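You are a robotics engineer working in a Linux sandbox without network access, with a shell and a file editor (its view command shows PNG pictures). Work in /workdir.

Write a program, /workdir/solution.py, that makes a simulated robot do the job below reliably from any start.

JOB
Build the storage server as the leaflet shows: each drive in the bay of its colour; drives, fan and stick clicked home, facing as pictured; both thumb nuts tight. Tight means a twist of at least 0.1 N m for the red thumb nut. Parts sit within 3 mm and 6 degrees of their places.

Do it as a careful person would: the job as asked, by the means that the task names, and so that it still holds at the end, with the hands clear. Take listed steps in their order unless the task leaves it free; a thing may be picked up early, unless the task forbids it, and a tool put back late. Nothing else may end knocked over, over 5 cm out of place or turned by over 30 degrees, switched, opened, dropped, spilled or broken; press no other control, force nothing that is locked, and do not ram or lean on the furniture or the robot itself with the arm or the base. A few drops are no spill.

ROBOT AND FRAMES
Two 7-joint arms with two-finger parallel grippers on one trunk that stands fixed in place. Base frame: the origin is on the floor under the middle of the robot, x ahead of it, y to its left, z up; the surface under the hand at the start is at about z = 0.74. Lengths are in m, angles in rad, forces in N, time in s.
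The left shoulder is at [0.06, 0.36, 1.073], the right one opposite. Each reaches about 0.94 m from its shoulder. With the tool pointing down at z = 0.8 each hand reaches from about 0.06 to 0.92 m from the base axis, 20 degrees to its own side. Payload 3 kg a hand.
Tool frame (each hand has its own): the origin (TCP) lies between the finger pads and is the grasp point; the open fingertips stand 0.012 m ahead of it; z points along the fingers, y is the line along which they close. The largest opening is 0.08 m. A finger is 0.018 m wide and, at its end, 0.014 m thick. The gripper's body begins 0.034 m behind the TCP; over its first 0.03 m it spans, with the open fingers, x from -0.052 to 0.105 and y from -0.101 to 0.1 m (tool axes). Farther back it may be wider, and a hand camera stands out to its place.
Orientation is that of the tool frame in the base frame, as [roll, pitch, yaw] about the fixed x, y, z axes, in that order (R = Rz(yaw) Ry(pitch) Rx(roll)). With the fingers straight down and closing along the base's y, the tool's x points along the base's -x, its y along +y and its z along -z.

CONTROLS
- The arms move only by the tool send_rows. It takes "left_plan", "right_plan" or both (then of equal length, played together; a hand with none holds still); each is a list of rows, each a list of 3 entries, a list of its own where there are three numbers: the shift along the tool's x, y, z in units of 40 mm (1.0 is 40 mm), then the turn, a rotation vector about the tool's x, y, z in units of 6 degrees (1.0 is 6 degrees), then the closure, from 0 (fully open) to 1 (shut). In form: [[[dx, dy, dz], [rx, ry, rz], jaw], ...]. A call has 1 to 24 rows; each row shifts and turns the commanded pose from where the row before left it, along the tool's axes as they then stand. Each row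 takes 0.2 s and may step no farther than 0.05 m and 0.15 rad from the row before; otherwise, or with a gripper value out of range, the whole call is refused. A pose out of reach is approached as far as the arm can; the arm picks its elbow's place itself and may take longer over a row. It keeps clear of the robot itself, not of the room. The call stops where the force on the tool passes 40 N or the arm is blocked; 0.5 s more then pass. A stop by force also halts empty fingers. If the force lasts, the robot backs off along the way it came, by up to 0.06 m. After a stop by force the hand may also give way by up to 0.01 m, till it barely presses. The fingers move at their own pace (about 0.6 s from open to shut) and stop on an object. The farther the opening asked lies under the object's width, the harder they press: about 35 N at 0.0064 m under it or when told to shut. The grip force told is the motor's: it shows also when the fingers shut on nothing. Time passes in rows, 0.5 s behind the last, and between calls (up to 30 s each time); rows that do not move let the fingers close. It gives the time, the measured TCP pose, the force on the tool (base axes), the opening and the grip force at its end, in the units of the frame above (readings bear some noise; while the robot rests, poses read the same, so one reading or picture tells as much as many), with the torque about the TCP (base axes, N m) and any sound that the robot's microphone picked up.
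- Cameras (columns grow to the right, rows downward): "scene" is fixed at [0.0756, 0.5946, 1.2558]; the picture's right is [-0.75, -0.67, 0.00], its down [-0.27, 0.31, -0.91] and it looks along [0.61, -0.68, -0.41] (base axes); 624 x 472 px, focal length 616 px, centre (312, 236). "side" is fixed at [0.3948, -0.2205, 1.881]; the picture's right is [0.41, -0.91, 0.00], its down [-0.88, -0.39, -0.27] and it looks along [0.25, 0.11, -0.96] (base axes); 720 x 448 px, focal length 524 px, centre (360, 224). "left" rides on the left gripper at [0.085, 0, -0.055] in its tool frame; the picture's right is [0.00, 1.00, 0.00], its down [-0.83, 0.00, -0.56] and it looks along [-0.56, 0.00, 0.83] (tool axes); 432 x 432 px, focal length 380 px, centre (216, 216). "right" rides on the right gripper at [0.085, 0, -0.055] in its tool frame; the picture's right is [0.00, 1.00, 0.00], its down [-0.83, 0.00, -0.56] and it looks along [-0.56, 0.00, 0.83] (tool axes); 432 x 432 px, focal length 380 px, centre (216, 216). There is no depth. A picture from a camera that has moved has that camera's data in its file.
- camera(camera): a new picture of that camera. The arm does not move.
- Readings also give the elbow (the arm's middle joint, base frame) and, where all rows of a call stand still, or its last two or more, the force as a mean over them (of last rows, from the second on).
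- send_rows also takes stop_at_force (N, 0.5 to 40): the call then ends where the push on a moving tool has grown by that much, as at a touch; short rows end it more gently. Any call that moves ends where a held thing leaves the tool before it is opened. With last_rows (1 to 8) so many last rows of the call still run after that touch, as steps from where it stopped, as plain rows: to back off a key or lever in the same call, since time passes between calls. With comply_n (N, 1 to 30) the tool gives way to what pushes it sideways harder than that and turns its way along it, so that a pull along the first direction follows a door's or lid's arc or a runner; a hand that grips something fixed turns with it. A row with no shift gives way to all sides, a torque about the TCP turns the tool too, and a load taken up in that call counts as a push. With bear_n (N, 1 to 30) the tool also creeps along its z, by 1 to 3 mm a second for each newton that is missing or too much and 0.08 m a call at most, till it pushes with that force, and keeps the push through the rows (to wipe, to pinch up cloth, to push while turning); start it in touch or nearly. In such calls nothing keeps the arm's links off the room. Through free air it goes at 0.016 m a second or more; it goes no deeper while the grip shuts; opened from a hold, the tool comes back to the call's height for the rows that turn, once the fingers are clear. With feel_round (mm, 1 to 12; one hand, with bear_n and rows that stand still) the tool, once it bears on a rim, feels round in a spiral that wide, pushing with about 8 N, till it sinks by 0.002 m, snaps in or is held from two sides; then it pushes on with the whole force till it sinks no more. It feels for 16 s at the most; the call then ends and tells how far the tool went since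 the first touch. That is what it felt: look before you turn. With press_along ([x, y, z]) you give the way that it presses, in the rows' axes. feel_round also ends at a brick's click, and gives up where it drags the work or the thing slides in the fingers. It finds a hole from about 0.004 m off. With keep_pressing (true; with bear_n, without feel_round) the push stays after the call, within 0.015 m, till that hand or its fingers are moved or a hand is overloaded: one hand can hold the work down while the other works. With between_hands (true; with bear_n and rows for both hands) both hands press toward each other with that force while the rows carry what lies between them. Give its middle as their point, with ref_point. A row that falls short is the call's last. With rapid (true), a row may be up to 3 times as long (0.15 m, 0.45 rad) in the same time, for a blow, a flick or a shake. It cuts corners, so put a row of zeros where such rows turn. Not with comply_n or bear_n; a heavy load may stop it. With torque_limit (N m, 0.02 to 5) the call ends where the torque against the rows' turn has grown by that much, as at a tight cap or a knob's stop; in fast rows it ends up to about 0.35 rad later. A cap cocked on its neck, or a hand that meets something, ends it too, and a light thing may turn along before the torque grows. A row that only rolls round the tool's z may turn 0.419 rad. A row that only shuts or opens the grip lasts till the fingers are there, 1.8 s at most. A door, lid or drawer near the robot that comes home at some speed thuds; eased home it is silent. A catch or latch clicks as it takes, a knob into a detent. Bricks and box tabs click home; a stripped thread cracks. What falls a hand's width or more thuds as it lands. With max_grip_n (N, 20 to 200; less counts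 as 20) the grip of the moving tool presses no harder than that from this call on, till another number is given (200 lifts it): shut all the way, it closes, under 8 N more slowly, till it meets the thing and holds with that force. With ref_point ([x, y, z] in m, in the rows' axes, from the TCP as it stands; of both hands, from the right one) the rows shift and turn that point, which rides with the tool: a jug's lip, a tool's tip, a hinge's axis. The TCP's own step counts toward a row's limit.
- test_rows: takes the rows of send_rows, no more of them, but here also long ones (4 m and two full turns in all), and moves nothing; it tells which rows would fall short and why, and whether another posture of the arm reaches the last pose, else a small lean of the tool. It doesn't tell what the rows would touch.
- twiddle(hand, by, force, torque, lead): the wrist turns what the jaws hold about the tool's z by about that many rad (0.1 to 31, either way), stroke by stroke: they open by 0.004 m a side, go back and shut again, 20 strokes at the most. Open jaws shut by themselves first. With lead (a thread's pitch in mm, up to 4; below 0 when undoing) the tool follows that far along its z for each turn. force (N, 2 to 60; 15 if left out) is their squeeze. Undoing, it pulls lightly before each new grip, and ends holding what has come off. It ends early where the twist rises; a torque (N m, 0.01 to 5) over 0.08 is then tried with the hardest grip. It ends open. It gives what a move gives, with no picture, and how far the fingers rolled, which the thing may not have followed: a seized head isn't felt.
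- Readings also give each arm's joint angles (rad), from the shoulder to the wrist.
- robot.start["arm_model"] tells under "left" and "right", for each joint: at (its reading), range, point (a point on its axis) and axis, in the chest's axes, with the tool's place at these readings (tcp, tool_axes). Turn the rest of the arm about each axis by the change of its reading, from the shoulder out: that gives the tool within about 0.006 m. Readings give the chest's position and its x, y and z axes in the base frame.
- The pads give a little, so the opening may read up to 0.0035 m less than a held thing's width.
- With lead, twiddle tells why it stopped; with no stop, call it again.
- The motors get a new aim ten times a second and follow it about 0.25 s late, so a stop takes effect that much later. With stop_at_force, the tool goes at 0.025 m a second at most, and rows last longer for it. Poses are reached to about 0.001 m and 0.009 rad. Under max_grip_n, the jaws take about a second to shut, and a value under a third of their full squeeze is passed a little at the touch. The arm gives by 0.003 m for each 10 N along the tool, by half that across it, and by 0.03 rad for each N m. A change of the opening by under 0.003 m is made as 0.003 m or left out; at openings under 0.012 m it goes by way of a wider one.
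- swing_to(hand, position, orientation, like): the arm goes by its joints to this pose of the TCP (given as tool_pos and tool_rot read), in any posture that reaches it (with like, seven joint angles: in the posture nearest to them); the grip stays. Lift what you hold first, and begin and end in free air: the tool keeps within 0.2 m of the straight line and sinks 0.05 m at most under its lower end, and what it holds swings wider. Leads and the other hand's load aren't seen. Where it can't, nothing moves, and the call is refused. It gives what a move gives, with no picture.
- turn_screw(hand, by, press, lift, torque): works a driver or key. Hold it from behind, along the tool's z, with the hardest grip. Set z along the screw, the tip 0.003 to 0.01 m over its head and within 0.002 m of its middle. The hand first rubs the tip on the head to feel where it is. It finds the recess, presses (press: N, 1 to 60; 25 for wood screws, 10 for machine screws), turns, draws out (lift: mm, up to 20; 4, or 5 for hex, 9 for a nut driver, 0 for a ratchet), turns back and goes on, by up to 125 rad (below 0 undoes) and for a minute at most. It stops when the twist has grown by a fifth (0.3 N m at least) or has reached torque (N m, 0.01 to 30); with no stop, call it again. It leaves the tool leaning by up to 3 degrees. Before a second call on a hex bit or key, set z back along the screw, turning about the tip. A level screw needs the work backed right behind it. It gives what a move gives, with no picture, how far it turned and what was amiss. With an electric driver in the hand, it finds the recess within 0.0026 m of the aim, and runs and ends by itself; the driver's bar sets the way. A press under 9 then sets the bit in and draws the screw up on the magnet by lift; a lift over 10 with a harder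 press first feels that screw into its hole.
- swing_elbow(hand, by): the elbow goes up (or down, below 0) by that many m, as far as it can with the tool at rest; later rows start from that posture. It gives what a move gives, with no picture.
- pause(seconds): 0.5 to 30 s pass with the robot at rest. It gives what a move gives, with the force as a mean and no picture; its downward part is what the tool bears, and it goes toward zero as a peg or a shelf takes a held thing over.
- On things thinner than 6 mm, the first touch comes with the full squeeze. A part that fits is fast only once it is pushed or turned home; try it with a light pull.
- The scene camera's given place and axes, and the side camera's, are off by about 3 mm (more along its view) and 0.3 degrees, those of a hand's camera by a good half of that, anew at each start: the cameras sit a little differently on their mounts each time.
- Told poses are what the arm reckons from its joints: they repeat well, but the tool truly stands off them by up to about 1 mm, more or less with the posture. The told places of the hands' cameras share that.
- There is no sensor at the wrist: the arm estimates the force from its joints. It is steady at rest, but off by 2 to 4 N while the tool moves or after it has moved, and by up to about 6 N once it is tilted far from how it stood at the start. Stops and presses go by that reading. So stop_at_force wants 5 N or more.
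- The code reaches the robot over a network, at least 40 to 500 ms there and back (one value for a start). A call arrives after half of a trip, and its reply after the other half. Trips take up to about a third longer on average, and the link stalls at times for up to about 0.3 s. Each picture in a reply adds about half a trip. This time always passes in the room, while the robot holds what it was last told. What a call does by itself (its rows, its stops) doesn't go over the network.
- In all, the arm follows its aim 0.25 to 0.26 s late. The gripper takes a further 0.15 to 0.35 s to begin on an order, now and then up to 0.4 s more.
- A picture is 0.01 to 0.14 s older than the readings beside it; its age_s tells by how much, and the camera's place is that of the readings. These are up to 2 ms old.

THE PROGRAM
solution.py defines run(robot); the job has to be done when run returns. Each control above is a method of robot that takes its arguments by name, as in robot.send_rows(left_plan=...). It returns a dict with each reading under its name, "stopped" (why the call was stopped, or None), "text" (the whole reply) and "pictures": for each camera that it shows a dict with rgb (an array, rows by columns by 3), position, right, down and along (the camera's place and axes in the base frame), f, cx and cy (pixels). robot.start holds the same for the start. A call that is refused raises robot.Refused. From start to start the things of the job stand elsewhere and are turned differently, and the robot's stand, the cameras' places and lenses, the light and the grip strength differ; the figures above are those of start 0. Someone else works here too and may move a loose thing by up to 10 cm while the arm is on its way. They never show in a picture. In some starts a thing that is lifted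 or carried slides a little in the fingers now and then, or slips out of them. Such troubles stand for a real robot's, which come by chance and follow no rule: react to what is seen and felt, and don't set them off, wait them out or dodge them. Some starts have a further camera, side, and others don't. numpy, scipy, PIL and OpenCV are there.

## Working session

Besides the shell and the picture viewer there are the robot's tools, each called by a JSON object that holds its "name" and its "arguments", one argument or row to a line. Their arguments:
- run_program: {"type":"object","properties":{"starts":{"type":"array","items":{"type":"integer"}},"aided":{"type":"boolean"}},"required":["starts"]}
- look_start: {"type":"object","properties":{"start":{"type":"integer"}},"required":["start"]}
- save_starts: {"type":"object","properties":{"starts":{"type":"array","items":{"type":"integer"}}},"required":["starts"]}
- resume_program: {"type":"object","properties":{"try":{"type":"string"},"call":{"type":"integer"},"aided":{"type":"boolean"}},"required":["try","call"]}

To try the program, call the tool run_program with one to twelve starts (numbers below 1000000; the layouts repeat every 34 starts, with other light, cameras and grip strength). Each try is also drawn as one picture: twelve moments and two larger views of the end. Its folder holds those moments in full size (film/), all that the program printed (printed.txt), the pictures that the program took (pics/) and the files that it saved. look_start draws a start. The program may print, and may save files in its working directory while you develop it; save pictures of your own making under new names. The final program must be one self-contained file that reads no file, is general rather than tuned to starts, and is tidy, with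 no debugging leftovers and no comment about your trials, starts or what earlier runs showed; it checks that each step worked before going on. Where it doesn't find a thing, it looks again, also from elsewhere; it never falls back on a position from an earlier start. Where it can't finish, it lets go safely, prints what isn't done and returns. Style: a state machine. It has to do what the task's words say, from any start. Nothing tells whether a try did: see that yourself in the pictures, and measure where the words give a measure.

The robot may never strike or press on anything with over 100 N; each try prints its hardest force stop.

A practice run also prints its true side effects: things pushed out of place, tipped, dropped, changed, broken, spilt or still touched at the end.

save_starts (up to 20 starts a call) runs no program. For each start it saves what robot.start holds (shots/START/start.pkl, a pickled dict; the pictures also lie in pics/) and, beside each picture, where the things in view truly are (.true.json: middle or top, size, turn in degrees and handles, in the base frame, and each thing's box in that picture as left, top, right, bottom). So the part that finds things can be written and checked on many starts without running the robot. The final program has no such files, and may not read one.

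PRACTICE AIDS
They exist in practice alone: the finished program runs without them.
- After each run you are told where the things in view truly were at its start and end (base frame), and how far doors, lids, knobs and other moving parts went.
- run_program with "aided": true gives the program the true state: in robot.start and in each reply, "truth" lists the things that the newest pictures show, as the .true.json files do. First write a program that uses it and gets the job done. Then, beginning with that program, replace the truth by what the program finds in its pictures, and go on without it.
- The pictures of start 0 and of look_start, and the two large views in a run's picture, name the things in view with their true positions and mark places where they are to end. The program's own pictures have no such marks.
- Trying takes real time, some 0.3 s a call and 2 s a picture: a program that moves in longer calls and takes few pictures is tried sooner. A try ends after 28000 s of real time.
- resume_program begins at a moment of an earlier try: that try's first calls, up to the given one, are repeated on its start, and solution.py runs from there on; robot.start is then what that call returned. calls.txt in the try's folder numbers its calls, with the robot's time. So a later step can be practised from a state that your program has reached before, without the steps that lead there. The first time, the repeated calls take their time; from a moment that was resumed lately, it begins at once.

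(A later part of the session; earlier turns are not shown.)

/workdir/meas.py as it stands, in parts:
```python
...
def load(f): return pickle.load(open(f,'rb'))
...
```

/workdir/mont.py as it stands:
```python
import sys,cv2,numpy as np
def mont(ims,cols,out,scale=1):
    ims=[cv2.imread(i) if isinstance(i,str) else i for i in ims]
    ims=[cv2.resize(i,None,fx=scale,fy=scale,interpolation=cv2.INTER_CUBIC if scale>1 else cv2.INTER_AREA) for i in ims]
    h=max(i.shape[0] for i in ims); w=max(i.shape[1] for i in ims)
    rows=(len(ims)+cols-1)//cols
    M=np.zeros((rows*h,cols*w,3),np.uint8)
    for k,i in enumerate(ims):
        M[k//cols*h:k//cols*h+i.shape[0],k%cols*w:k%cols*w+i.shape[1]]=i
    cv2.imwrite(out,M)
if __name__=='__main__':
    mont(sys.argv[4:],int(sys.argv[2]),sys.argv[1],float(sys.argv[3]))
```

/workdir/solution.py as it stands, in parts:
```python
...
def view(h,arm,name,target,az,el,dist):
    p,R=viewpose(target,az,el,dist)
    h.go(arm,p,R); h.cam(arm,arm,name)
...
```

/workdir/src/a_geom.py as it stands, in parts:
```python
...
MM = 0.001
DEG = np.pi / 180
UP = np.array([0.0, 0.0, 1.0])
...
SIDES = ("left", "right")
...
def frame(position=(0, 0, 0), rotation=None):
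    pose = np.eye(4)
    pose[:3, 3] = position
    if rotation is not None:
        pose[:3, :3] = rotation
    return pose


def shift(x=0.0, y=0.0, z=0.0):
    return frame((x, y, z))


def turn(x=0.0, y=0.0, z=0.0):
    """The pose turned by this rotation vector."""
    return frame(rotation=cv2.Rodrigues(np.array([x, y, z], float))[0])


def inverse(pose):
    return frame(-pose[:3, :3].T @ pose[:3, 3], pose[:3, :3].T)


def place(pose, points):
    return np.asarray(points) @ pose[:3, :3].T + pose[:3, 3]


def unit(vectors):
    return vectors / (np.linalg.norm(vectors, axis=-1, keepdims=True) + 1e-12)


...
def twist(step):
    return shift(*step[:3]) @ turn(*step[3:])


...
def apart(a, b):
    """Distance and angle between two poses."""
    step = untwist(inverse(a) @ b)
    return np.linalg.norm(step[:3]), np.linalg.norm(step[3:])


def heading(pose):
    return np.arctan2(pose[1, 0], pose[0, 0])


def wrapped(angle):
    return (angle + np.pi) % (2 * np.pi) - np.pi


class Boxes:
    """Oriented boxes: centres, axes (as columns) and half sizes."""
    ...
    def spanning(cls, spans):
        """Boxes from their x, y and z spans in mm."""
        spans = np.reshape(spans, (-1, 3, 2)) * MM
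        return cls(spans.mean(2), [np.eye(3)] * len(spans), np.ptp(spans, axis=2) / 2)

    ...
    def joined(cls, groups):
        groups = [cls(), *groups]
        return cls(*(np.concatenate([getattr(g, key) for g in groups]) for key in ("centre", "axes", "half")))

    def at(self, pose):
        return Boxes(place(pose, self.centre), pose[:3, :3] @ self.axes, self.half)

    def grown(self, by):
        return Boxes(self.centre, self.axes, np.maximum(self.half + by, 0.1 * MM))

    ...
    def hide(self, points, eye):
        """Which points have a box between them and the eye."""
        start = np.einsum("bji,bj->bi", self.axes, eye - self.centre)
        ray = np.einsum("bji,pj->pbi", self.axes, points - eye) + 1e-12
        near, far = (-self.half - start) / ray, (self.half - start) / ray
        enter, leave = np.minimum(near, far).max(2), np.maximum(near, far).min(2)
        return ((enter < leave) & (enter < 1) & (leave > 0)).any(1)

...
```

View /workdir/tmp/a.png

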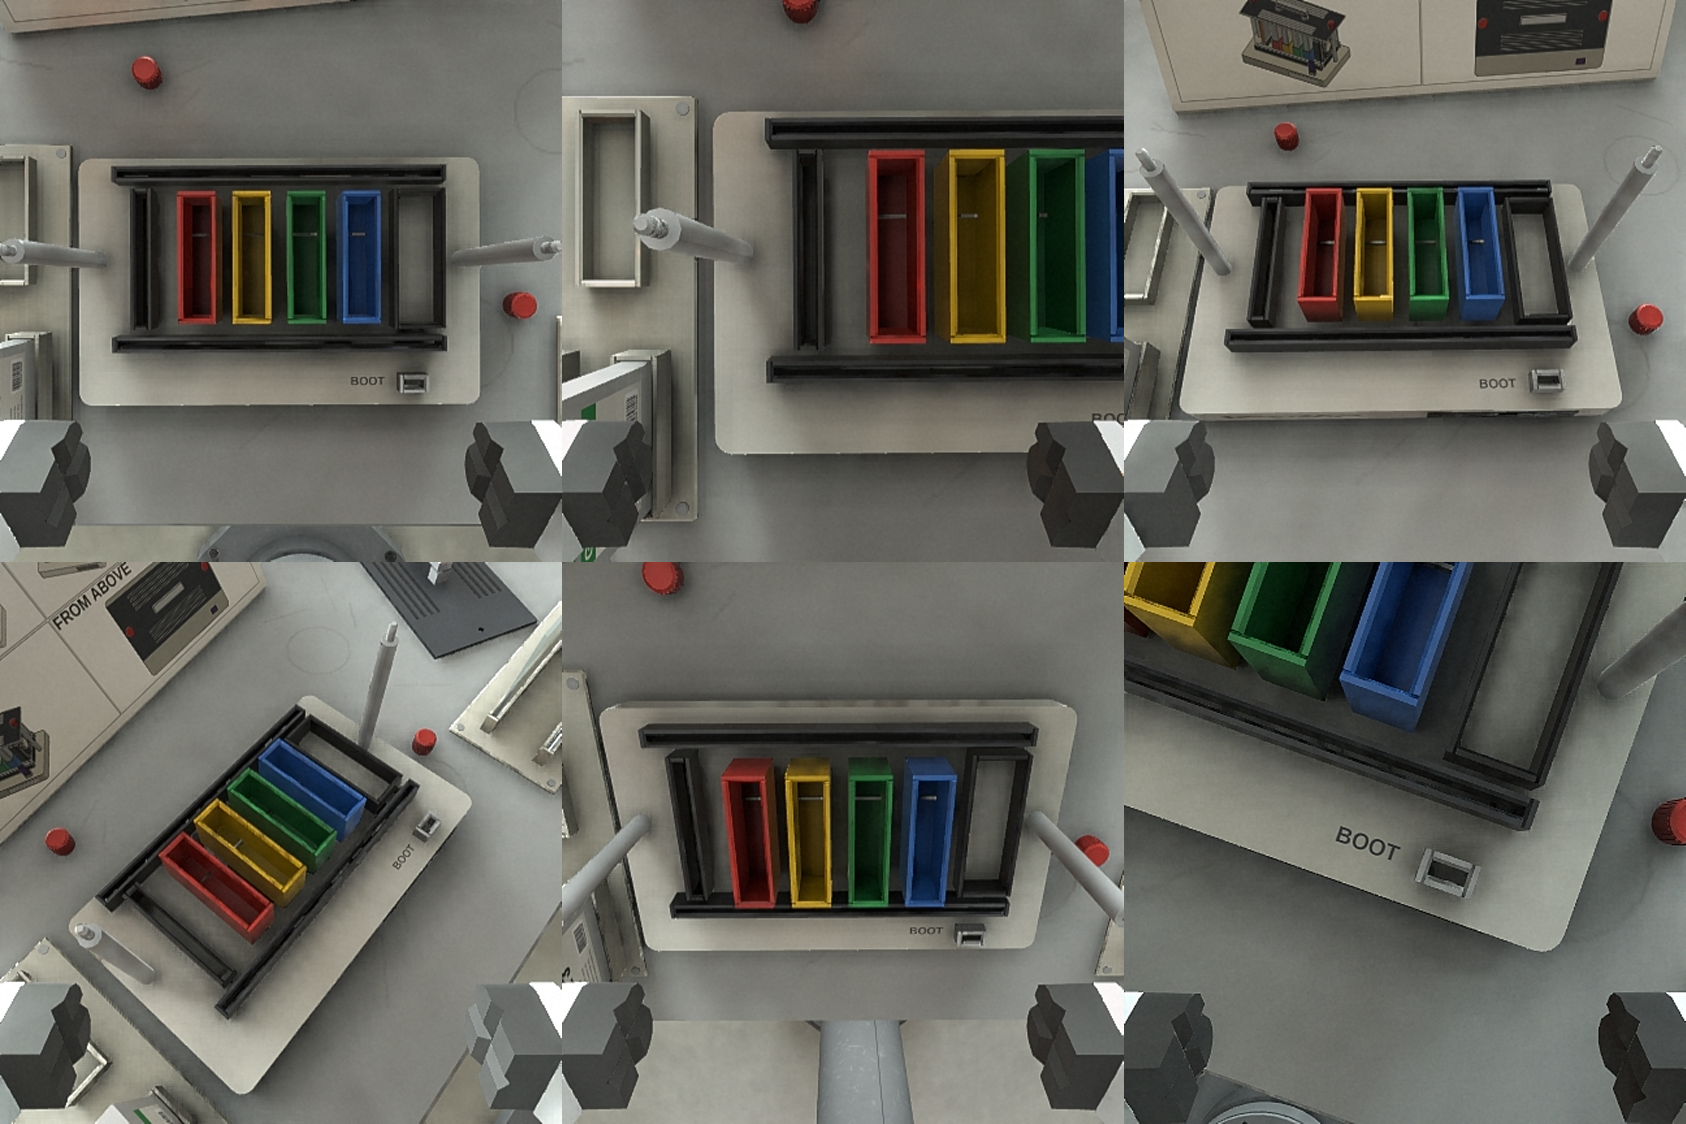

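View /workdir/tmp/b.png

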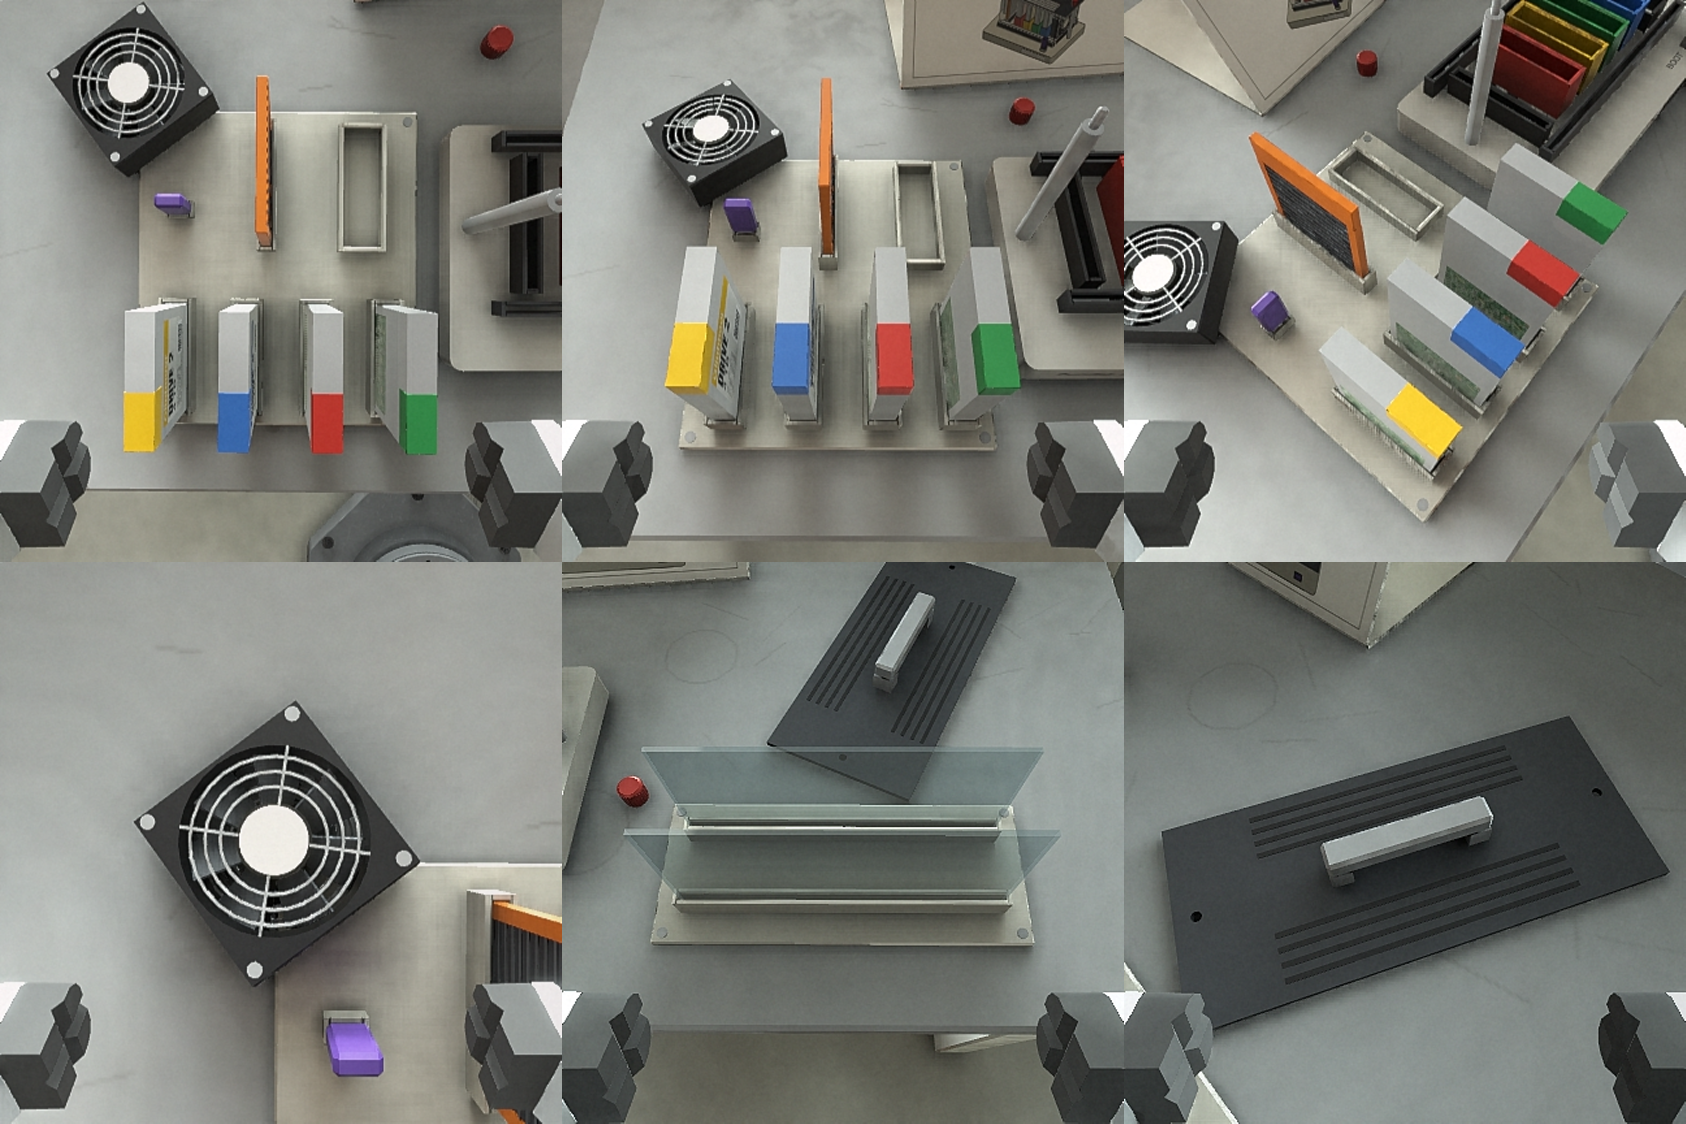

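```bash
cd /workdir; python3 -c "
import pickle,numpy as np
s=pickle.load(open('shots/0/start.pkl','rb'))
print([k for k in s])
m=s['arm_model']
for side in m:
    print(side,type(m[side]))
    print(m[side])
for k in s:
    if 'chest' in k: print(k,s[k])
p=s['pictures']['left']; print({k:v for k,v in p.items() if k!='rgb'})
for i in range(0,34,3):
    s=pickle.load(open(f'shots/{i}/start.pkl','rb')); print(i,s['chest position'],s['chest axes'][0],s['left_tool_pos'],s['left_tool_rot'],s['right_tool_pos'],s['right_tool_rot'],round(s['pictures']['left']['f'],1),s['pictures']['left']['cx'])
"; grep -h -i -A3 "test_rows" runs/00[345]*/calls.txt | head -20; grep -h -i "short\|reach" runs/00[345]*/printed.txt | head -10 | cut -c1-400
```

```text
['stopped', 'text', 't', 'left_tool_pos', 'left_tool_rot', 'left_force', 'left_moment', 'left_finger_gap', 'left_finger_force', 'left_joint angles', 'left_elbow', 'right_tool_pos', 'right_tool_rot', 'right_force', 'right_moment', 'right_finger_gap', 'right_finger_force', 'right_joint angles', 'right_elbow', 'chest position', 'chest axes', 'pictures', 'arm_model']
left <class 'dict'>
{'at': [0.06999, 0.06999, 0.06685, 1.95477, -0.00524, 1.11719, 0.13945], 'range': [[-2.86234, 2.86234], [-1.72788, 1.72788], [-2.86234, 2.86234], [0.10472, 3.03687], [-2.86234, 2.86234], [-0.57596, 3.12414], [-3.64774, 2.07694]], 'point': [[0.06, 0.36, 0.0], [0.06, 0.36, 0.0], [0.082, 0.3585, 0.3152], [0.1635, 0.3472, 0.3095], [0.5412, 0.2948, 0.2153], [0.5412, 0.2948, 0.2153], [0.6284, 0.2827, 0.1083]], 'axis': [[0.0, 0.0, -1.0], [0.0699, 0.9976, 0.0], [-0.0697, 0.0049, -0.9976], [0.1362, 0.9907, -0.0047], [-0.8902, 0.1245, 0.4383], [0.1385, 0.9904, 0.0], [0.0001, 0.0, 1.0]], 'slides': [False, False, False, False, False, False, False], 'tcp': [0.6284, 0.2827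, 0.0083], 'tool_axes': [[-1.0, -0.0005, 0.0001], [-0.0005, 1.0, 0.0], [-0.0001, 0.0, -1.0]]}
right <class 'dict'>
{'at': [0.20944, 0.10524, 0.08936, 2.05827, -0.01169, 0.97826, 0.30421], 'range': [[-2.86234, 2.86234], [-1.72788, 1.72788], [-2.86234, 2.86234], [0.10472, 3.03687], [-2.86234, 2.86234], [-0.57596, 3.12414], [-3.64774, 2.07694]], 'point': [[0.06, -0.36, 0.0], [0.06, -0.36, 0.0], [0.0925, -0.3531, 0.3143], [0.1709, -0.3289, 0.3056], [0.519, -0.2204, 0.1597], [0.519, -0.2204, 0.1597], [0.603, -0.194, 0.0527]], 'axis': [[0.0, 0.0, 1.0], [-0.208, 0.9781, 0.0], [0.1027, 0.0218, 0.9945], [-0.2939, 0.9558, 0.0094], [0.7914, 0.2489, -0.5583], [-0.3002, 0.9539, -0.0004], [0.0003, -0.0003, -1.0]], 'slides': [False, False, False, False, False, False, False], 'tcp': [0.603, -0.194, -0.0473], 'tool_axes': [[-1.0, -0.0007, -0.0003], [-0.0007, 1.0, -0.0003], [0.0003, -0.0003, -1.0]]}
chest position [0.0001, -0.0001, 1.073]
chest axes [[1.0, 0.0004, 0.0], [-0.0004, 1.0, 0.0], [0.0, 0.0, 1.0]]
{'position': array([0.5426, 0.2823, 1.1362]), 'right': array([1.e-04, 1.e+00, 1.e-04]), 'down': array([ 8.269e-01, -1.000e-04,  5.624e-01]), 'along': array([ 5.624e-01,  1.000e-04, -8.269e-01]), 'f': 380.4, 'cx': 216.0, 'cy': 216.0, 'age_s': 0.041}
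0 [0.0001, -0.0001, 1.073] [1.0, 0.0004, 0.0] [0.6282, 0.283, 1.0814] [3.141, 0.0, -3.14] [0.6031, -0.1939, 1.0258] [3.141, 0.0, -3.14] 380.4 216.0
3 [0.0001, -0.0, 1.0729] [1.0, 0.0004, 0.0] [0.562, 0.2066, 1.0788] [-3.141, 0.0, -3.14] [0.6463, -0.252, 1.0571] [3.142, 0.0, -3.141] 380.4 216.0
6 [0.0001, -0.0001, 1.0728] [1.0, 0.0, 0.0] [0.5025, 0.3019, 0.9986] [3.142, 0.0, 3.142] [0.4081, -0.0446, 1.074] [-3.141, 0.0, -3.141] 380.4 216.0
9 [0.0002, 0.0, 1.073] [1.0, 0.0004, 0.0] [0.5559, 0.3586, 1.0521] [-3.141, 0.0, -3.141] [0.5204, -0.1981, 1.0415] [3.142, 0.0, -3.14] 380.4 216.0
12 [0.0, -0.0001, 1.073] [1.0, 0.0004, 0.0] [0.5999, 0.3513, 1.0183] [3.141, 0.0, 3.142] [0.5704, -0.1859, 1.0625] [3.141, -0.002, 3.141] 380.4 216.0
15 [0.0001, -0.0001, 1.073] [1.0, 0.0004, 0.0] [0.6576, 0.2104, 0.9926] [3.141, 0.0, -3.14] [0.6306, -0.2961, 1.1002] [3.142, 0.0, -3.141] 380.4 216.0
18 [-0.0, 0.0, 1.073] [1.0, 0.0004, 0.0] [0.4929, 0.1455, 1.0855] [-3.141, 0.0, -3.14] [0.4613, -0.3087, 1.0287] [-3.141, -0.002, 3.141] 380.4 216.0
21 [-0.0001, -0.0001, 1.073] [1.0, 0.0, 0.0] [0.5177, 0.2933, 1.0415] [-3.138, 0.0, -3.136] [0.6162, -0.1731, 1.0856] [-3.141, 0.0, 3.141] 380.4 216.0
24 [0.0001, 0.0002, 1.073] [1.0, 0.0, 0.0] [0.5934, 0.2677, 1.0979] [-3.142, 0.0, -3.142] [0.6048, -0.1178, 1.0356] [3.138, 0.002, -3.138] 380.4 216.0
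27 [-0.0, -0.0001, 1.073] [1.0, 0.0004, 0.0] [0.6369, 0.2794, 1.0577] [-3.141, 0.0, -3.14] [0.595, -0.2413, 1.0374] [3.142, 0.0, 3.142] 380.4 216.0
30 [-0.0001, -0.0, 1.0731] [1.0, 0.0004, 0.0] [0.6027, 0.2081, 1.0888] [-3.142, 0.0, 3.142] [0.6471, -0.2484, 1.0994] [-3.141, 0.0, -3.14] 380.4 216.0
33 [0.0001, 0.0, 1.0731] [1.0, 0.0, 0.0] [0.5107, 0.1665, 1.0091] [-3.142, 0.0, 3.142] [0.5694, -0.1919, 0.9953] [-3.141, 0.001, -3.14] 380.4 216.0
```

```bash
cd /workdir; cat > src/b_arm.py <<'EOF'


# ---------------------------------------------------------------- the arms

class Trouble(Exception):
    """A step did not work out."""


DOWN = turn(y=np.pi)
CAMERA = shift(0.085, 0, -0.055) @ frame(rotation=np.transpose([[0, 1, 0], [-0.8267, 0, -0.5627], [-0.5627, 0, 0.8267]]))
FULL_OPENING = 0.08
FINGERTIP = 0.012


def finger_boxes(opening):
    inner = opening / 2 / MM
    steps = ((9.5, 14.7, -6, 12), (10, 18.5, -12, -6), (10.5, 22.5, -18, -12), (10.5, 26.5, -34, -18))
    return Boxes.spanning([[(-half, half), (sign * inner, sign * (inner + thick)), (back, front)]
                           for sign in (-1, 1) for half, thick, back, front in steps])


PALM = Boxes.spanning([[(-22, 22), (-103, 103), (-50, -34)], [(-31, 31), (-103, 103), (-110, -50)],
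                       [(-52, -30), (-16, 16), (-83, -45)], [(78, 108), (-16, 16), (-85, -48)],
                       [(30, 90), (-16, 16), (-100, -68)], [(-44, 44), (-44, 44), (-290, -110)]])


def rod(start, end, radius):
    along = unit(end - start)
    across = unit(np.cross(along, UP + 1e-3))
    axes = np.transpose([along, across, np.cross(along, across)])
    return Boxes((start + end) / 2, axes, [np.linalg.norm(end - start) / 2 + radius, radius, radius])


class Chain:
    """Kinematics of one arm, for many poses at once."""

    def __init__(self, model, chest, side):
        self.rest = np.array(model["at"])
        self.low, self.high = np.transpose(model["range"]) + [[0.08], [-0.08]]
        self.low[3] = 0.75
        self.points = place(chest, model["point"])
        self.axes = unit(np.array(model["axis"])) @ chest[:3, :3].T
        self.tool = chest @ frame(model["tcp"], Rotation.from_matrix(np.transpose(model["tool_axes"])).as_matrix())
        self.sign = 1 if side == "right" else -1

    def forward(self, joints):
        """Tool poses, joint points and joint axes."""
        moved = np.tile(np.eye(4), (len(joints), 1, 1))
        points, axes = [], []
        for point, axis, angle in zip(self.points, self.axes, (joints - self.rest).T):
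            points.append(moved[:, :3, :3] @ point + moved[:, :3, 3])
            axes.append(moved[:, :3, :3] @ axis)
            step = np.tile(np.eye(4), (len(joints), 1, 1))
            step[:, :3, :3] = Rotation.from_rotvec(angle[:, None] * axis).as_matrix()
            step[:, :3, 3] = point - step[:, :3, :3] @ point
            moved = moved @ step
        return moved @ self.tool, np.stack(points, 1), np.stack(axes, 1)

    def bearing(self, pose):
        wrist = place(pose, [0, 0, -0.207]) - self.points[0]
        return np.arctan2(wrist[1], wrist[0])

    def split(self, pose):
        """Position, lean from straight down, and spin counted within the last joint's range."""
        axis = np.cross(-UP, pose[:3, 2])
        lean = unit(axis) * np.arctan2(np.linalg.norm(axis), -pose[2, 2])
        middle = self.bearing(pose) + self.sign * np.pi / 4
        spin = middle + wrapped(heading(turn(*-lean) @ pose @ DOWN) - middle)
        return np.r_[pose[:3, 3], lean[:2], spin]

    def between(self, start, goal, step):
        """Poses from start to goal, turning the way round that the wrist can."""
        a, b = self.split(start), self.split(goal)
        angle = np.linalg.norm(b[3:5] - a[3:5]) + abs(b[5] - a[5])
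        count = int(max(np.linalg.norm(b[:3] - a[:3]) / step, angle / min(3.5 * step, 0.14))) + 1
        return [shift(*c[:3]) @ turn(*c[3:5]) @ turn(z=c[5]) @ DOWN for c in np.linspace(a, b, count + 1)[1:]]

    def solve(self, poses):
        """Joint angles with the elbow up, and a strain that is infinite for poses out of reach."""
        goals = np.array(poses)
        bearing = np.array([self.bearing(pose) for pose in poses])
        spin = np.array([self.split(pose)[5] for pose in poses])
        joints = np.tile([0, 0.4, 0, 1.6, 0, 1.0, 0], (len(goals), 1))
        joints[:, 0], joints[:, 6] = self.sign * bearing, self.sign * (bearing - spin)
        for gain in [0.3] * 14 + [0.0] * 6:
            joints = np.clip(joints, self.low, self.high)
            tools, points, axes = self.forward(joints)
            error = np.c_[goals[:, :3, 3] - tools[:, :3, 3],
                          0.2 * Rotation.from_matrix(goals[:, :3, :3] @ tools[:, :3, :3].transpose(0, 2, 1)).as_rotvec()]
            slope = np.concatenate([np.cross(axes, tools[:, None, :3, 3] - points), 0.2 * axes], axis=2)
            pull = -gain * joints * [0, 0, 1, 0, 0.3, 0, 0]
            rest = error - np.einsum("njk,nj->nk", slope, pull)
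            solved = np.linalg.solve(slope.transpose(0, 2, 1) @ slope + 2e-4 * np.eye(6), rest[..., None])
            joints = joints + np.clip(pull + (slope @ solved)[..., 0], -0.4, 0.4)
        room = np.minimum(joints - self.low, self.high - joints)
        strain = np.exp(-np.maximum(room, 0) / 0.25).sum(1)
        return joints, np.where(np.linalg.norm(error, axis=1) < 1.5 * MM, strain, np.inf)

    def links(self, joints):
        """Boxes round the upper arm, forearm and wrist, for each set of joint angles."""
        tools, points, _ = self.forward(joints)
        return [Boxes.joined([rod(p[1], p[3], 0.065), rod(p[3], p[4], 0.055), rod(p[4], place(tool, [0, 0, -0.207]), 0.045)])
                for tool, p in zip(tools, points)]


class Link:
    """The robot and its newest readings."""

    def __init__(self, robot):
        self.robot = robot
        self.readings = dict(robot.start)

    def call(self, control, **arguments):
        try:
            reply = getattr(self.robot, control)(**arguments)
        except self.robot.Refused as refusal:
            raise Trouble(f"{control} was refused: {refusal}") from refusal
        self.readings.update(reply)
        return reply


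class Arm:
    """One arm: its readings, its room in space and its plain moves."""

    def __init__(self, link, side):
        self.link, self.side = link, side
        start = link.readings
        chest = frame(start["chest position"], np.transpose(start["chest axes"]))
        self.chain = Chain(start["arm_model"][side], chest, side)
        self.opening = min(self.gap, FULL_OPENING)
        self.camera_offset = np.zeros(3)
        self.load = None

    def reading(self, name):
        return np.array(self.link.readings[f"{self.side}_{name}"], float)

    @property
    def pose(self):
        return frame(self.reading("tool_pos"), Rotation.from_euler("xyz", self.reading("tool_rot")).as_matrix())

    @property
    def gap(self):
        return float(self.reading("finger_gap"))

    @property
    def force(self):
        return self.reading("force")

    def hand(self, opening=None):
        """Boxes round the hand, in the tool frame."""
        return Boxes.joined([PALM, finger_boxes(self.gap if opening is None else opening)])

    def body(self):
        return Boxes.joined([self.hand().at(self.pose), *self.chain.links(self.reading("joint angles")[None])])

    def send(self, steps, **options):
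        """Sends steps given in the tool frame, and returns the reply."""
        closure = float(np.clip(1 - self.opening / FULL_OPENING, 0, 1))
        rows = [[(step[:3] / 0.04).tolist(), (step[3:] / (6 * DEG)).tolist(), closure] for step in map(untwist, steps)]
        return self.link.call("send_rows", **{f"{self.side}_plan": rows}, **options)

    def follow(self, poses, **options):
        """Runs through the poses, and returns why it was stopped, if it was."""
        steps = [inverse(a) @ b for a, b in zip([self.pose, *poses], poses)]
        for first in range(0, len(steps), 24):
            stopped = self.send(steps[first:first + 24], **options)["stopped"]
            if stopped:
                return stopped
            if apart(self.pose, poses[:first + 24][-1])[0] > 0.02:
                return "out of reach"
        return None

    def glide(self, goal, step=0.02, **options):
        return self.follow(self.chain.between(self.pose, goal, step), **options)

    def settle(self, goal, within=0.4 * MM):
        """Takes out what is left of the way to the goal."""
        for _ in range(3):
            distance, angle = apart(self.pose, goal)
            if distance + 0.1 * angle < within or self.glide(goal, 0.005):
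                return

    def set_opening(self, opening, **options):
        self.opening = opening
        return self.send([np.eye(4)] * 2, **options)
EOF
cat > src/c_see.py <<'EOF'


# ---------------------------------------------------------------- seeing

HUES = {"red": (0, 11), "orange": (24, 11), "yellow": (48, 13), "green": (138, 35), "blue": (214, 22), "purple": (264, 22)}
COLOURS = (*HUES, "dark", "light", "glass", "any")
RANDOM = np.random.default_rng(0)


def soft(value):
    return 0.5 + 0.5 * np.tanh(value)


def sample(image, pixels):
    """The image's values at these pixel places, of any leading shape."""
    flat = np.float32(pixels).reshape(-1, 2)
    grid = np.resize(flat, (len(flat) // 1024 + 1, 1024, 2))
    values = cv2.remap(image, grid, None, cv2.INTER_LINEAR, borderMode=cv2.BORDER_REPLICATE)
    return values.reshape(-1, *image.shape[2:])[:len(flat)].reshape(*pixels.shape[:-1], *image.shape[2:])


class View:
    """A picture with its camera, its colour maps, its gradients and what blocks its sight."""

    def __init__(self, picture, offset, blockers):
        axes = np.transpose([picture["right"], picture["down"], picture["along"]])
        self.camera = frame(picture["position"] + offset, Rotation.from_matrix(axes).as_matrix())
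        self.eye, self.focal = self.camera[:3, 3], picture["f"]
        self.centre = np.array([picture["cx"], picture["cy"]]) - 0.5
        self.blockers = blockers
        rgb = cv2.GaussianBlur(np.float32(picture["rgb"]), (0, 0), 0.7) + 4
        self.size = np.array(rgb.shape[1::-1])
        plain = rgb[(np.ptp(rgb, axis=2) < 0.3 * rgb.max(2)) & (rgb.max(2) >= np.percentile(rgb.max(2), 35))]
        if len(plain):
            rgb /= np.median(plain / plain.mean(1, keepdims=True), axis=0) * np.median(plain)
        self.colours = self.colour_maps(rgb)
        root = np.sqrt(rgb)
        self.slopes = [cv2.Scharr(root, -1, *order, scale=1 / 32) for order in ((1, 0), (0, 1))]

    @staticmethod
    def colour_maps(rgb):
        hue, saturation, value = cv2.split(cv2.cvtColor(rgb, cv2.COLOR_RGB2HSV))
        vivid = soft((saturation - 0.36) / 0.08) * soft((value - 0.22) / 0.06)
        maps = [vivid * soft((width - np.abs((hue - middle + 180) % 360 - 180)) / 4) for middle, width in HUES.values()]
        dark = soft((0.6 - value) / 0.12)
        red, green, blue = cv2.split(cv2.GaussianBlur(rgb, (0, 0), 1.0))
        glass = soft((np.minimum(green, blue) / red - 1.06) / 0.025)
        return np.dstack([*maps, (1 - vivid) * dark, (1 - vivid) * (1 - dark), (1 - vivid) * glass, np.ones_like(dark)])

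    def project(self, points):
        local = (points - self.eye) @ self.camera[:3, :3]
        depth = np.maximum(local[..., 2], 1e-3)
        return self.centre + self.focal * local[..., :2] / depth[..., None], depth

    def rays(self, pixels):
        return np.c_[(pixels - self.centre) / self.focal, np.ones(len(pixels))] @ self.camera[:3, :3].T

    def frames(self, pixels, margin=3):
        return ((pixels > margin) & (pixels < self.size - 1 - margin)).all(-1)

    def colour_at(self, pixels, colours):
        column, row = np.moveaxis(np.clip(np.rint(pixels), 0, self.size - 1).astype(int), -1, 0)
        return self.colours[row, column, colours]

    def shows(self, points, normals, blockers):
        """Which surface points lie in the picture, face the camera and are not hidden."""
        shown = self.frames(self.project(points)[0]) & ((unit(self.eye - points) * normals).sum(1) > 0.06)
        shown[shown] = ~Boxes.joined([self.blockers, blockers]).hide(points[shown], self.eye)
        return shown


class Shape:
    """A thing's model in its own frame, built from parts given in mm."""

    def __init__(self):
        self.solid, self.opaque = Boxes(), Boxes()
        self.edges, self.spots = np.zeros((0, 11)), np.zeros((0, 7))

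    def add_edges(self, points, tangents, normal, colour, girth=0.0):
        """Edge points whose colour lies to the left of the tangent, seen from outside."""
        rest = np.tile([*normal, COLOURS.index(colour), girth * MM], (len(points), 1))
        self.edges = np.r_[self.edges, np.c_[points * MM, np.broadcast_to(tangents, points.shape), rest]]

    def add_spots(self, points, normal, colour):
        self.spots = np.r_[self.spots, np.c_[points * MM, np.tile([*normal, COLOURS.index(colour)], (len(points), 1))]]

    def line(self, start, end, normal, colour, girth=0.0, trim=0.5):
        way = np.subtract(end, start, dtype=float)
        length = np.linalg.norm(way)
        if length > 2 * trim + 2:
            count = int(1.3 * np.sqrt(length)) + 1
            along = trim + (np.arange(count) + 0.5) / count * (length - 2 * trim)
            self.add_edges(start + along[:, None] * way / length, way / length, normal, colour, girth)

    def face(self, spans, axis, sign, colour, trim=0.5):
        """The face of the box with these spans that looks along an axis."""
        normal, u, v = sign * np.eye(3)[axis], (axis + 1) % 3, (axis + 2) % 3
        corners = np.full((4, 3), float(spans[axis][sign > 0]))
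        corners[:, u], corners[:, v] = np.take(spans[u], [0, 1, 1, 0]), np.take(spans[v], [0, 0, 1, 1])
        corners = corners[::sign]
        for start, end in zip(corners, np.roll(corners, -1, 0)):
            self.line(start, end, normal, colour, trim=trim)
        a, b = corners[1] - corners[0], corners[3] - corners[0]
        counts = [int(np.sqrt(np.linalg.norm(side)) / 1.8) + 1 for side in (a, b)]
        self.add_spots(np.array([corners[0] + (i + 0.5) / counts[0] * a + (j + 0.5) / counts[1] * b
                                 for i, j in np.ndindex(*counts)]), normal, colour)

    def block(self, *spans, opaque=True):
        self.solid = Boxes.joined([self.solid, Boxes.spanning(spans)])
        if opaque:
            self.opaque = Boxes.joined([self.opaque, Boxes.spanning(spans).grown(-0.3 * MM)])

    def box(self, x, y, z, colour, trim=0.5):
        self.block(x, y, z, opaque=colour != "glass")
        for axis, sign in itertools.product(range(3), (-1, 1)):
            self.face((x, y, z), axis, sign, colour, trim)

    def disc(self, centre, radius, colour, axis=2, sign=1):
        normal, u = sign * np.eye(3)[axis], np.eye(3)[(axis + 1) % 3]
        angles = np.linspace(0, 2 * np.pi, 4 * int(1.6 * np.sqrt(radius)) + 4, endpoint=False)[:, None]
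        outward = np.cos(angles) * u + np.sin(angles) * np.cross(normal, u)
        self.add_edges(centre + radius * outward, np.cross(normal, outward), normal, colour)
        self.add_spots(centre + 0.55 * radius * outward[::2], normal, colour)

    def cylinder(self, x, y, z, radius, colour):
        self.block((x - radius, x + radius), (y - radius, y + radius), z, opaque=False)
        core = Boxes.spanning([(x - 0.68 * radius, x + 0.68 * radius), (y - 0.68 * radius, y + 0.68 * radius), z])
        self.opaque = Boxes.joined([self.opaque, core.grown(-0.3 * MM)])
        for sign in (-1, 1):
            self.disc((x, y, z[sign > 0]), radius, colour, sign=sign)
            self.line((x, y, z[sign > 0]), (x, y, z[sign < 0]), (0, 0, 0), colour, girth=radius)


def edge_evidence(shape, pose, view, others, about, spread):
    """For each edge point in sight: how it moves across itself with the pose, and the picture's edges near it."""
    edges = shape.edges
    points, tangents, normals = place(pose, edges[:, :3]), edges[:, 3:6] @ pose[:3, :3].T, edges[:, 6:9] @ pose[:3, :3].T
    to_eye = unit(view.eye - points)
    normals = np.where(edges[:, 10:] > 0, to_eye, normals)
    points = points + edges[:, 10:] * unit(np.cross(tangents, to_eye))
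    shown = view.shows(points, normals, Boxes.joined([others, shape.opaque.at(pose)]))
    shown &= np.linalg.norm(np.cross(tangents, to_eye), axis=1) > 0.15
    points, tangents, colours = points[shown], tangents[shown], edges[shown, 9].astype(int)
    pixels, depth = view.project(points)
    along = unit(view.project(points + MM * tangents)[0] - pixels)
    outward = np.c_[-along[:, 1], along[:, 0]]
    gradient = np.c_[view.focal * outward, -(outward * (pixels - view.centre)).sum(1)] / depth[:, None]
    gradient = gradient @ view.camera[:3, :3].T @ about[:3, :3]
    moves = np.c_[gradient, np.cross(place(inverse(about), points), gradient)] * spread
    reach = int(np.clip(2.5 * np.linalg.norm(moves, axis=1).max(initial=0), 5, 60))
    offsets = np.arange(-reach, reach + 0.1, 0.5)
    line = pixels[:, None] + offsets[:, None] * outward[:, None]
    du, dv = (sum(sample(slope, line + side * along[:, None]) for side in (-1.5, 0, 1.5)) / 3 for slope in view.slopes)
    across = np.linalg.norm(du * outward[:, None, :1] + dv * outward[:, None, 1:], axis=2)
    aslant = np.linalg.norm(du * along[:, None, :1] + dv * along[:, None, 1:], axis=2)
    before, here, after = across[:, :-2], across[:, 1:-1], across[:, 2:]
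    clear = np.maximum(here - 1.5 * aslant[:, 1:-1], 0) ** 2
    inside = view.colour_at(line[:, 1:-1] - 1.8 * outward[:, None], colours[:, None])
    weights = clear / (clear + 0.02 ** 2) * (0.2 + 0.8 * inside) * (here > before) * (here >= after) * view.frames(line[:, 1:-1], 1)
    places = offsets[1:-1] + 0.25 * np.clip((after - before) / (2 * here - before - after + 1e-9), -1, 1)
    best = np.argsort(-weights * np.exp(-(offsets[1:-1] / reach) ** 2), axis=1)[:, :6]
    return moves, np.take_along_axis(places, best, 1), np.take_along_axis(weights, best, 1)


def anneal(score, width, rounds, count):
    """The best of ever narrower random trials of six unit-spread numbers."""
    elite = np.zeros((1, 6))
    for _ in range(rounds):
        trials = np.r_[elite, elite[RANDOM.integers(len(elite), size=count)] + width * RANDOM.normal(size=(count, 6))]
        elite = trials[np.argsort(-score(trials, width))[:count // 16]]
        width *= 0.62
    return elite[0]


def fit(shape, pose, views, others, about, spread):
    """Lays the model's edges on those in the pictures. The pose may err by spread in the frame about.

    Returns the pose and the share of the edges that were found."""
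    spread, total = np.array(spread), np.zeros(6)
    result, share = pose, 0.0
    for width, rounds in ((1.0, 7), (0.25, 4), (0.05, 0)):
        evidence = [edge_evidence(shape, result, view, others, about, spread) for view in views]
        moves, places, weights = (np.float32(np.concatenate(part)) for part in zip(*evidence))
        if len(moves) < 8:
            return pose, 0.0
        lever = np.linalg.norm(moves, axis=1)
        firmness = 0.004 * len(moves)

        def score(trials, width):
            misses = (np.float32(trials) @ moves.T)[:, None] - places.T
            blur = np.maximum(0.4 * width * lever, 0.9)
            return (weights.T / (1 + (misses / blur) ** 2)).max(1).sum(1) - firmness * ((total + trials) ** 2).sum(1)

        step = anneal(score, width, rounds, 400)
        for _ in range(8):
            misses = places - (moves @ step)[:, None]
            pull = weights * np.exp(-misses ** 2 / 1.6)
            pull *= pull / (pull.sum(1, keepdims=True) + 1e-9)
            step += np.linalg.solve((moves.T * pull.sum(1)) @ moves + firmness * np.eye(6),
                                    moves.T @ (pull * misses).sum(1) - firmness * (total + step))
        share = float((weights * np.exp(-misses ** 2 / 3)).max(1).mean())
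        total += step
        result = about @ twist(total * spread) @ inverse(about) @ pose
    return result, share
EOF
cat > dev.py <<'EOF'
"""offline helpers"""
import glob,pickle,sys,time,json
_src=''.join(open(f).read() for f in sorted(glob.glob('/workdir/src/[a-y]_*.py')))
exec(compile(_src,'all','exec'))
np.set_printoptions(precision=2,suppress=True,linewidth=180)
def load(f): return pickle.load(open(f,'rb'))
def toolof(p):
    return frame(p['position'],np.transpose([p['right'],p['down'],p['along']]))@inverse(CAMERA)
def mkview(p,offset=(0,0,0),gap=0.08):
    T=toolof(p)
    v=View(p,T[:3,:3]@np.array(offset,float),finger_boxes(gap).grown(0.002).at(T)); v.rgb=p['rgb']; v.tool=T
    return v
def overlay(v,items,scale=2,gamma=0.7,others=None):
    im=cv2.resize(np.ascontiguousarray(v.rgb[:,:,::-1]),None,fx=scale,fy=scale,interpolation=cv2.INTER_CUBIC)
    im=(255*(im/255.)**gamma).astype(np.uint8)
    allb=Boxes.joined([s.opaque.at(p) for s,p in items]+([others] if others is not None else []))
    for shape,pose in items:
        e=shape.edges
        P=place(pose,e[:,:3]);T=e[:,3:6]@pose[:3,:3].T;N=e[:,6:9]@pose[:3,:3].T
        te=unit(v.eye-P);N=np.where(e[:,10:]>0,te,N);P=P+e[:,10:]*unit(np.cross(T,te))
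        sh=v.shows(P,N,allb)
        a=v.project(P[sh])[0];b=unit(v.project(P[sh]+MM*T[sh])[0]-a)
        for p,t in zip(a,b):
            q=(p+0.5)*scale-0.5
            cv2.line(im,tuple(np.rint((q-2*t)*16).astype(int)),tuple(np.rint((q+2*t)*16).astype(int)),(255,0,255),1,cv2.LINE_AA,4)
    return im
from mont import mont
EOF
cat > ex6.py <<'EOF'

import pickle
def run(robot):
    link=Link(robot); arms={s:Arm(link,s) for s in SIDES}
    def campose(x,y,z,lean=0):
        return shift(x,y,z)@turn(y=-lean)@frame(rotation=np.transpose([[0,-1,0],[-1,0,0],[0,0,-1]]))@inverse(CAMERA)
    for side,sg,ys in (('left',1,(0.32,0.05)),('right',-1,(-0.45,-0.2))):
        a=arms[side]
        p=a.pose; g=p.copy(); g[:3,3]=[0.5,sg*0.42,1.15]
        print(a.glide(g,0.045))
    for side,sg,ys in (('left',1,(0.32,0.05)),('right',-1,(-0.45,-0.2))):
        a=arms[side]
        a.opening=0.05
        for k,y in enumerate(ys):
            g=campose(0.70,y,1.29,5*DEG)
            path=a.chain.between(a.pose,g,0.045)
            q,s=a.chain.solve(path)
            print(side,len(path),s.max(),q[-1].round(2),a.follow(path),a.reading('joint angles'),apart(a.pose,g),link.readings['t'])
            r=link.call('camera',camera=side); p=r['pictures'][side]; p['gap']=a.gap; p['tool']=a.pose
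            pickle.dump(p,open(f'{side}{k}.pkl','wb'))
            a.opening=0.08
        print(a.glide(campose(0.5,sg*0.45,1.29),0.045))
EOF
cat src/a_geom.py src/b_arm.py ex6.py > solution.py; python3 -c "
from dev import *
s=load('shots/0/start.pkl')
class R: start=s
l=Link(R); 
for side in SIDES:
    a=Arm(l,side); t=time.time(); q,st=a.chain.solve([a.pose]); print(q,a.reading('joint angles'),st,time.time()-t)
    for y in (0.32,0.05,-0.2,-0.45):
        g=shift(0.7,y,1.29)@turn(y=-5*DEG)@frame(rotation=np.transpose([[0,-1,0],[-1,0,0],[0,0,-1]]))@inverse(CAMERA)
        print(a.chain.solve([g]),a.chain.split(g))
"
```

```text
[[ 0.14  0.07 -0.    1.96 -0.    1.12  0.14]] [ 0.07  0.07  0.07  1.96 -0.01  1.12  0.14] [0.02] 0.007797718048095703
(array([[ 0.06, -0.16,  0.01,  2.2 , -0.1 ,  0.42, -3.  ]]), array([0.18])) [ 0.67  0.32  1.19  0.   -0.68 -3.14]
(array([[ 0.55,  0.09, -0.04,  1.86, -0.53,  0.65, -2.29]]), array([0.03])) [ 0.67  0.05  1.19  0.   -0.68 -3.14]
(array([[ 0.9 ,  0.71, -0.11,  0.91, -0.47,  1.08, -2.18]]), array([0.56])) [ 0.67 -0.2   1.19  0.   -0.68 -3.14]
(array([[ 1.17,  1.22, -0.41,  0.35, -0.13,  2.51, -2.12]]), array([inf])) [ 0.67 -0.45  1.19  0.   -0.68 -3.14]
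[[0.3  0.1  0.   2.06 0.   0.98 0.29]] [ 0.21  0.1   0.09  2.06 -0.01  0.98  0.3 ] [0.03] 0.006621360778808594
(array([[ 0.92,  1.22, -0.27,  0.4 , -0.21,  1.57, -2.31]]), array([inf])) [ 0.67  0.32  1.19  0.   -0.68  3.14]
(array([[ 0.72,  0.27, -0.07,  1.61, -0.55,  0.78, -2.19]]), array([0.05])) [ 0.67  0.05  1.19  0.   -0.68  3.14]
(array([[ 0.26, -0.09,  0.  ,  2.11, -0.36,  0.49, -2.61]]), array([0.08])) [ 0.67 -0.2   1.19  0.   -0.68  3.14]
(array([[-0.14, -0.14, -0.01,  2.17,  0.22,  0.44, -3.46]]), array([0.71])) [ 0.67 -0.45  1.19  0.   -0.68  3.14]
```

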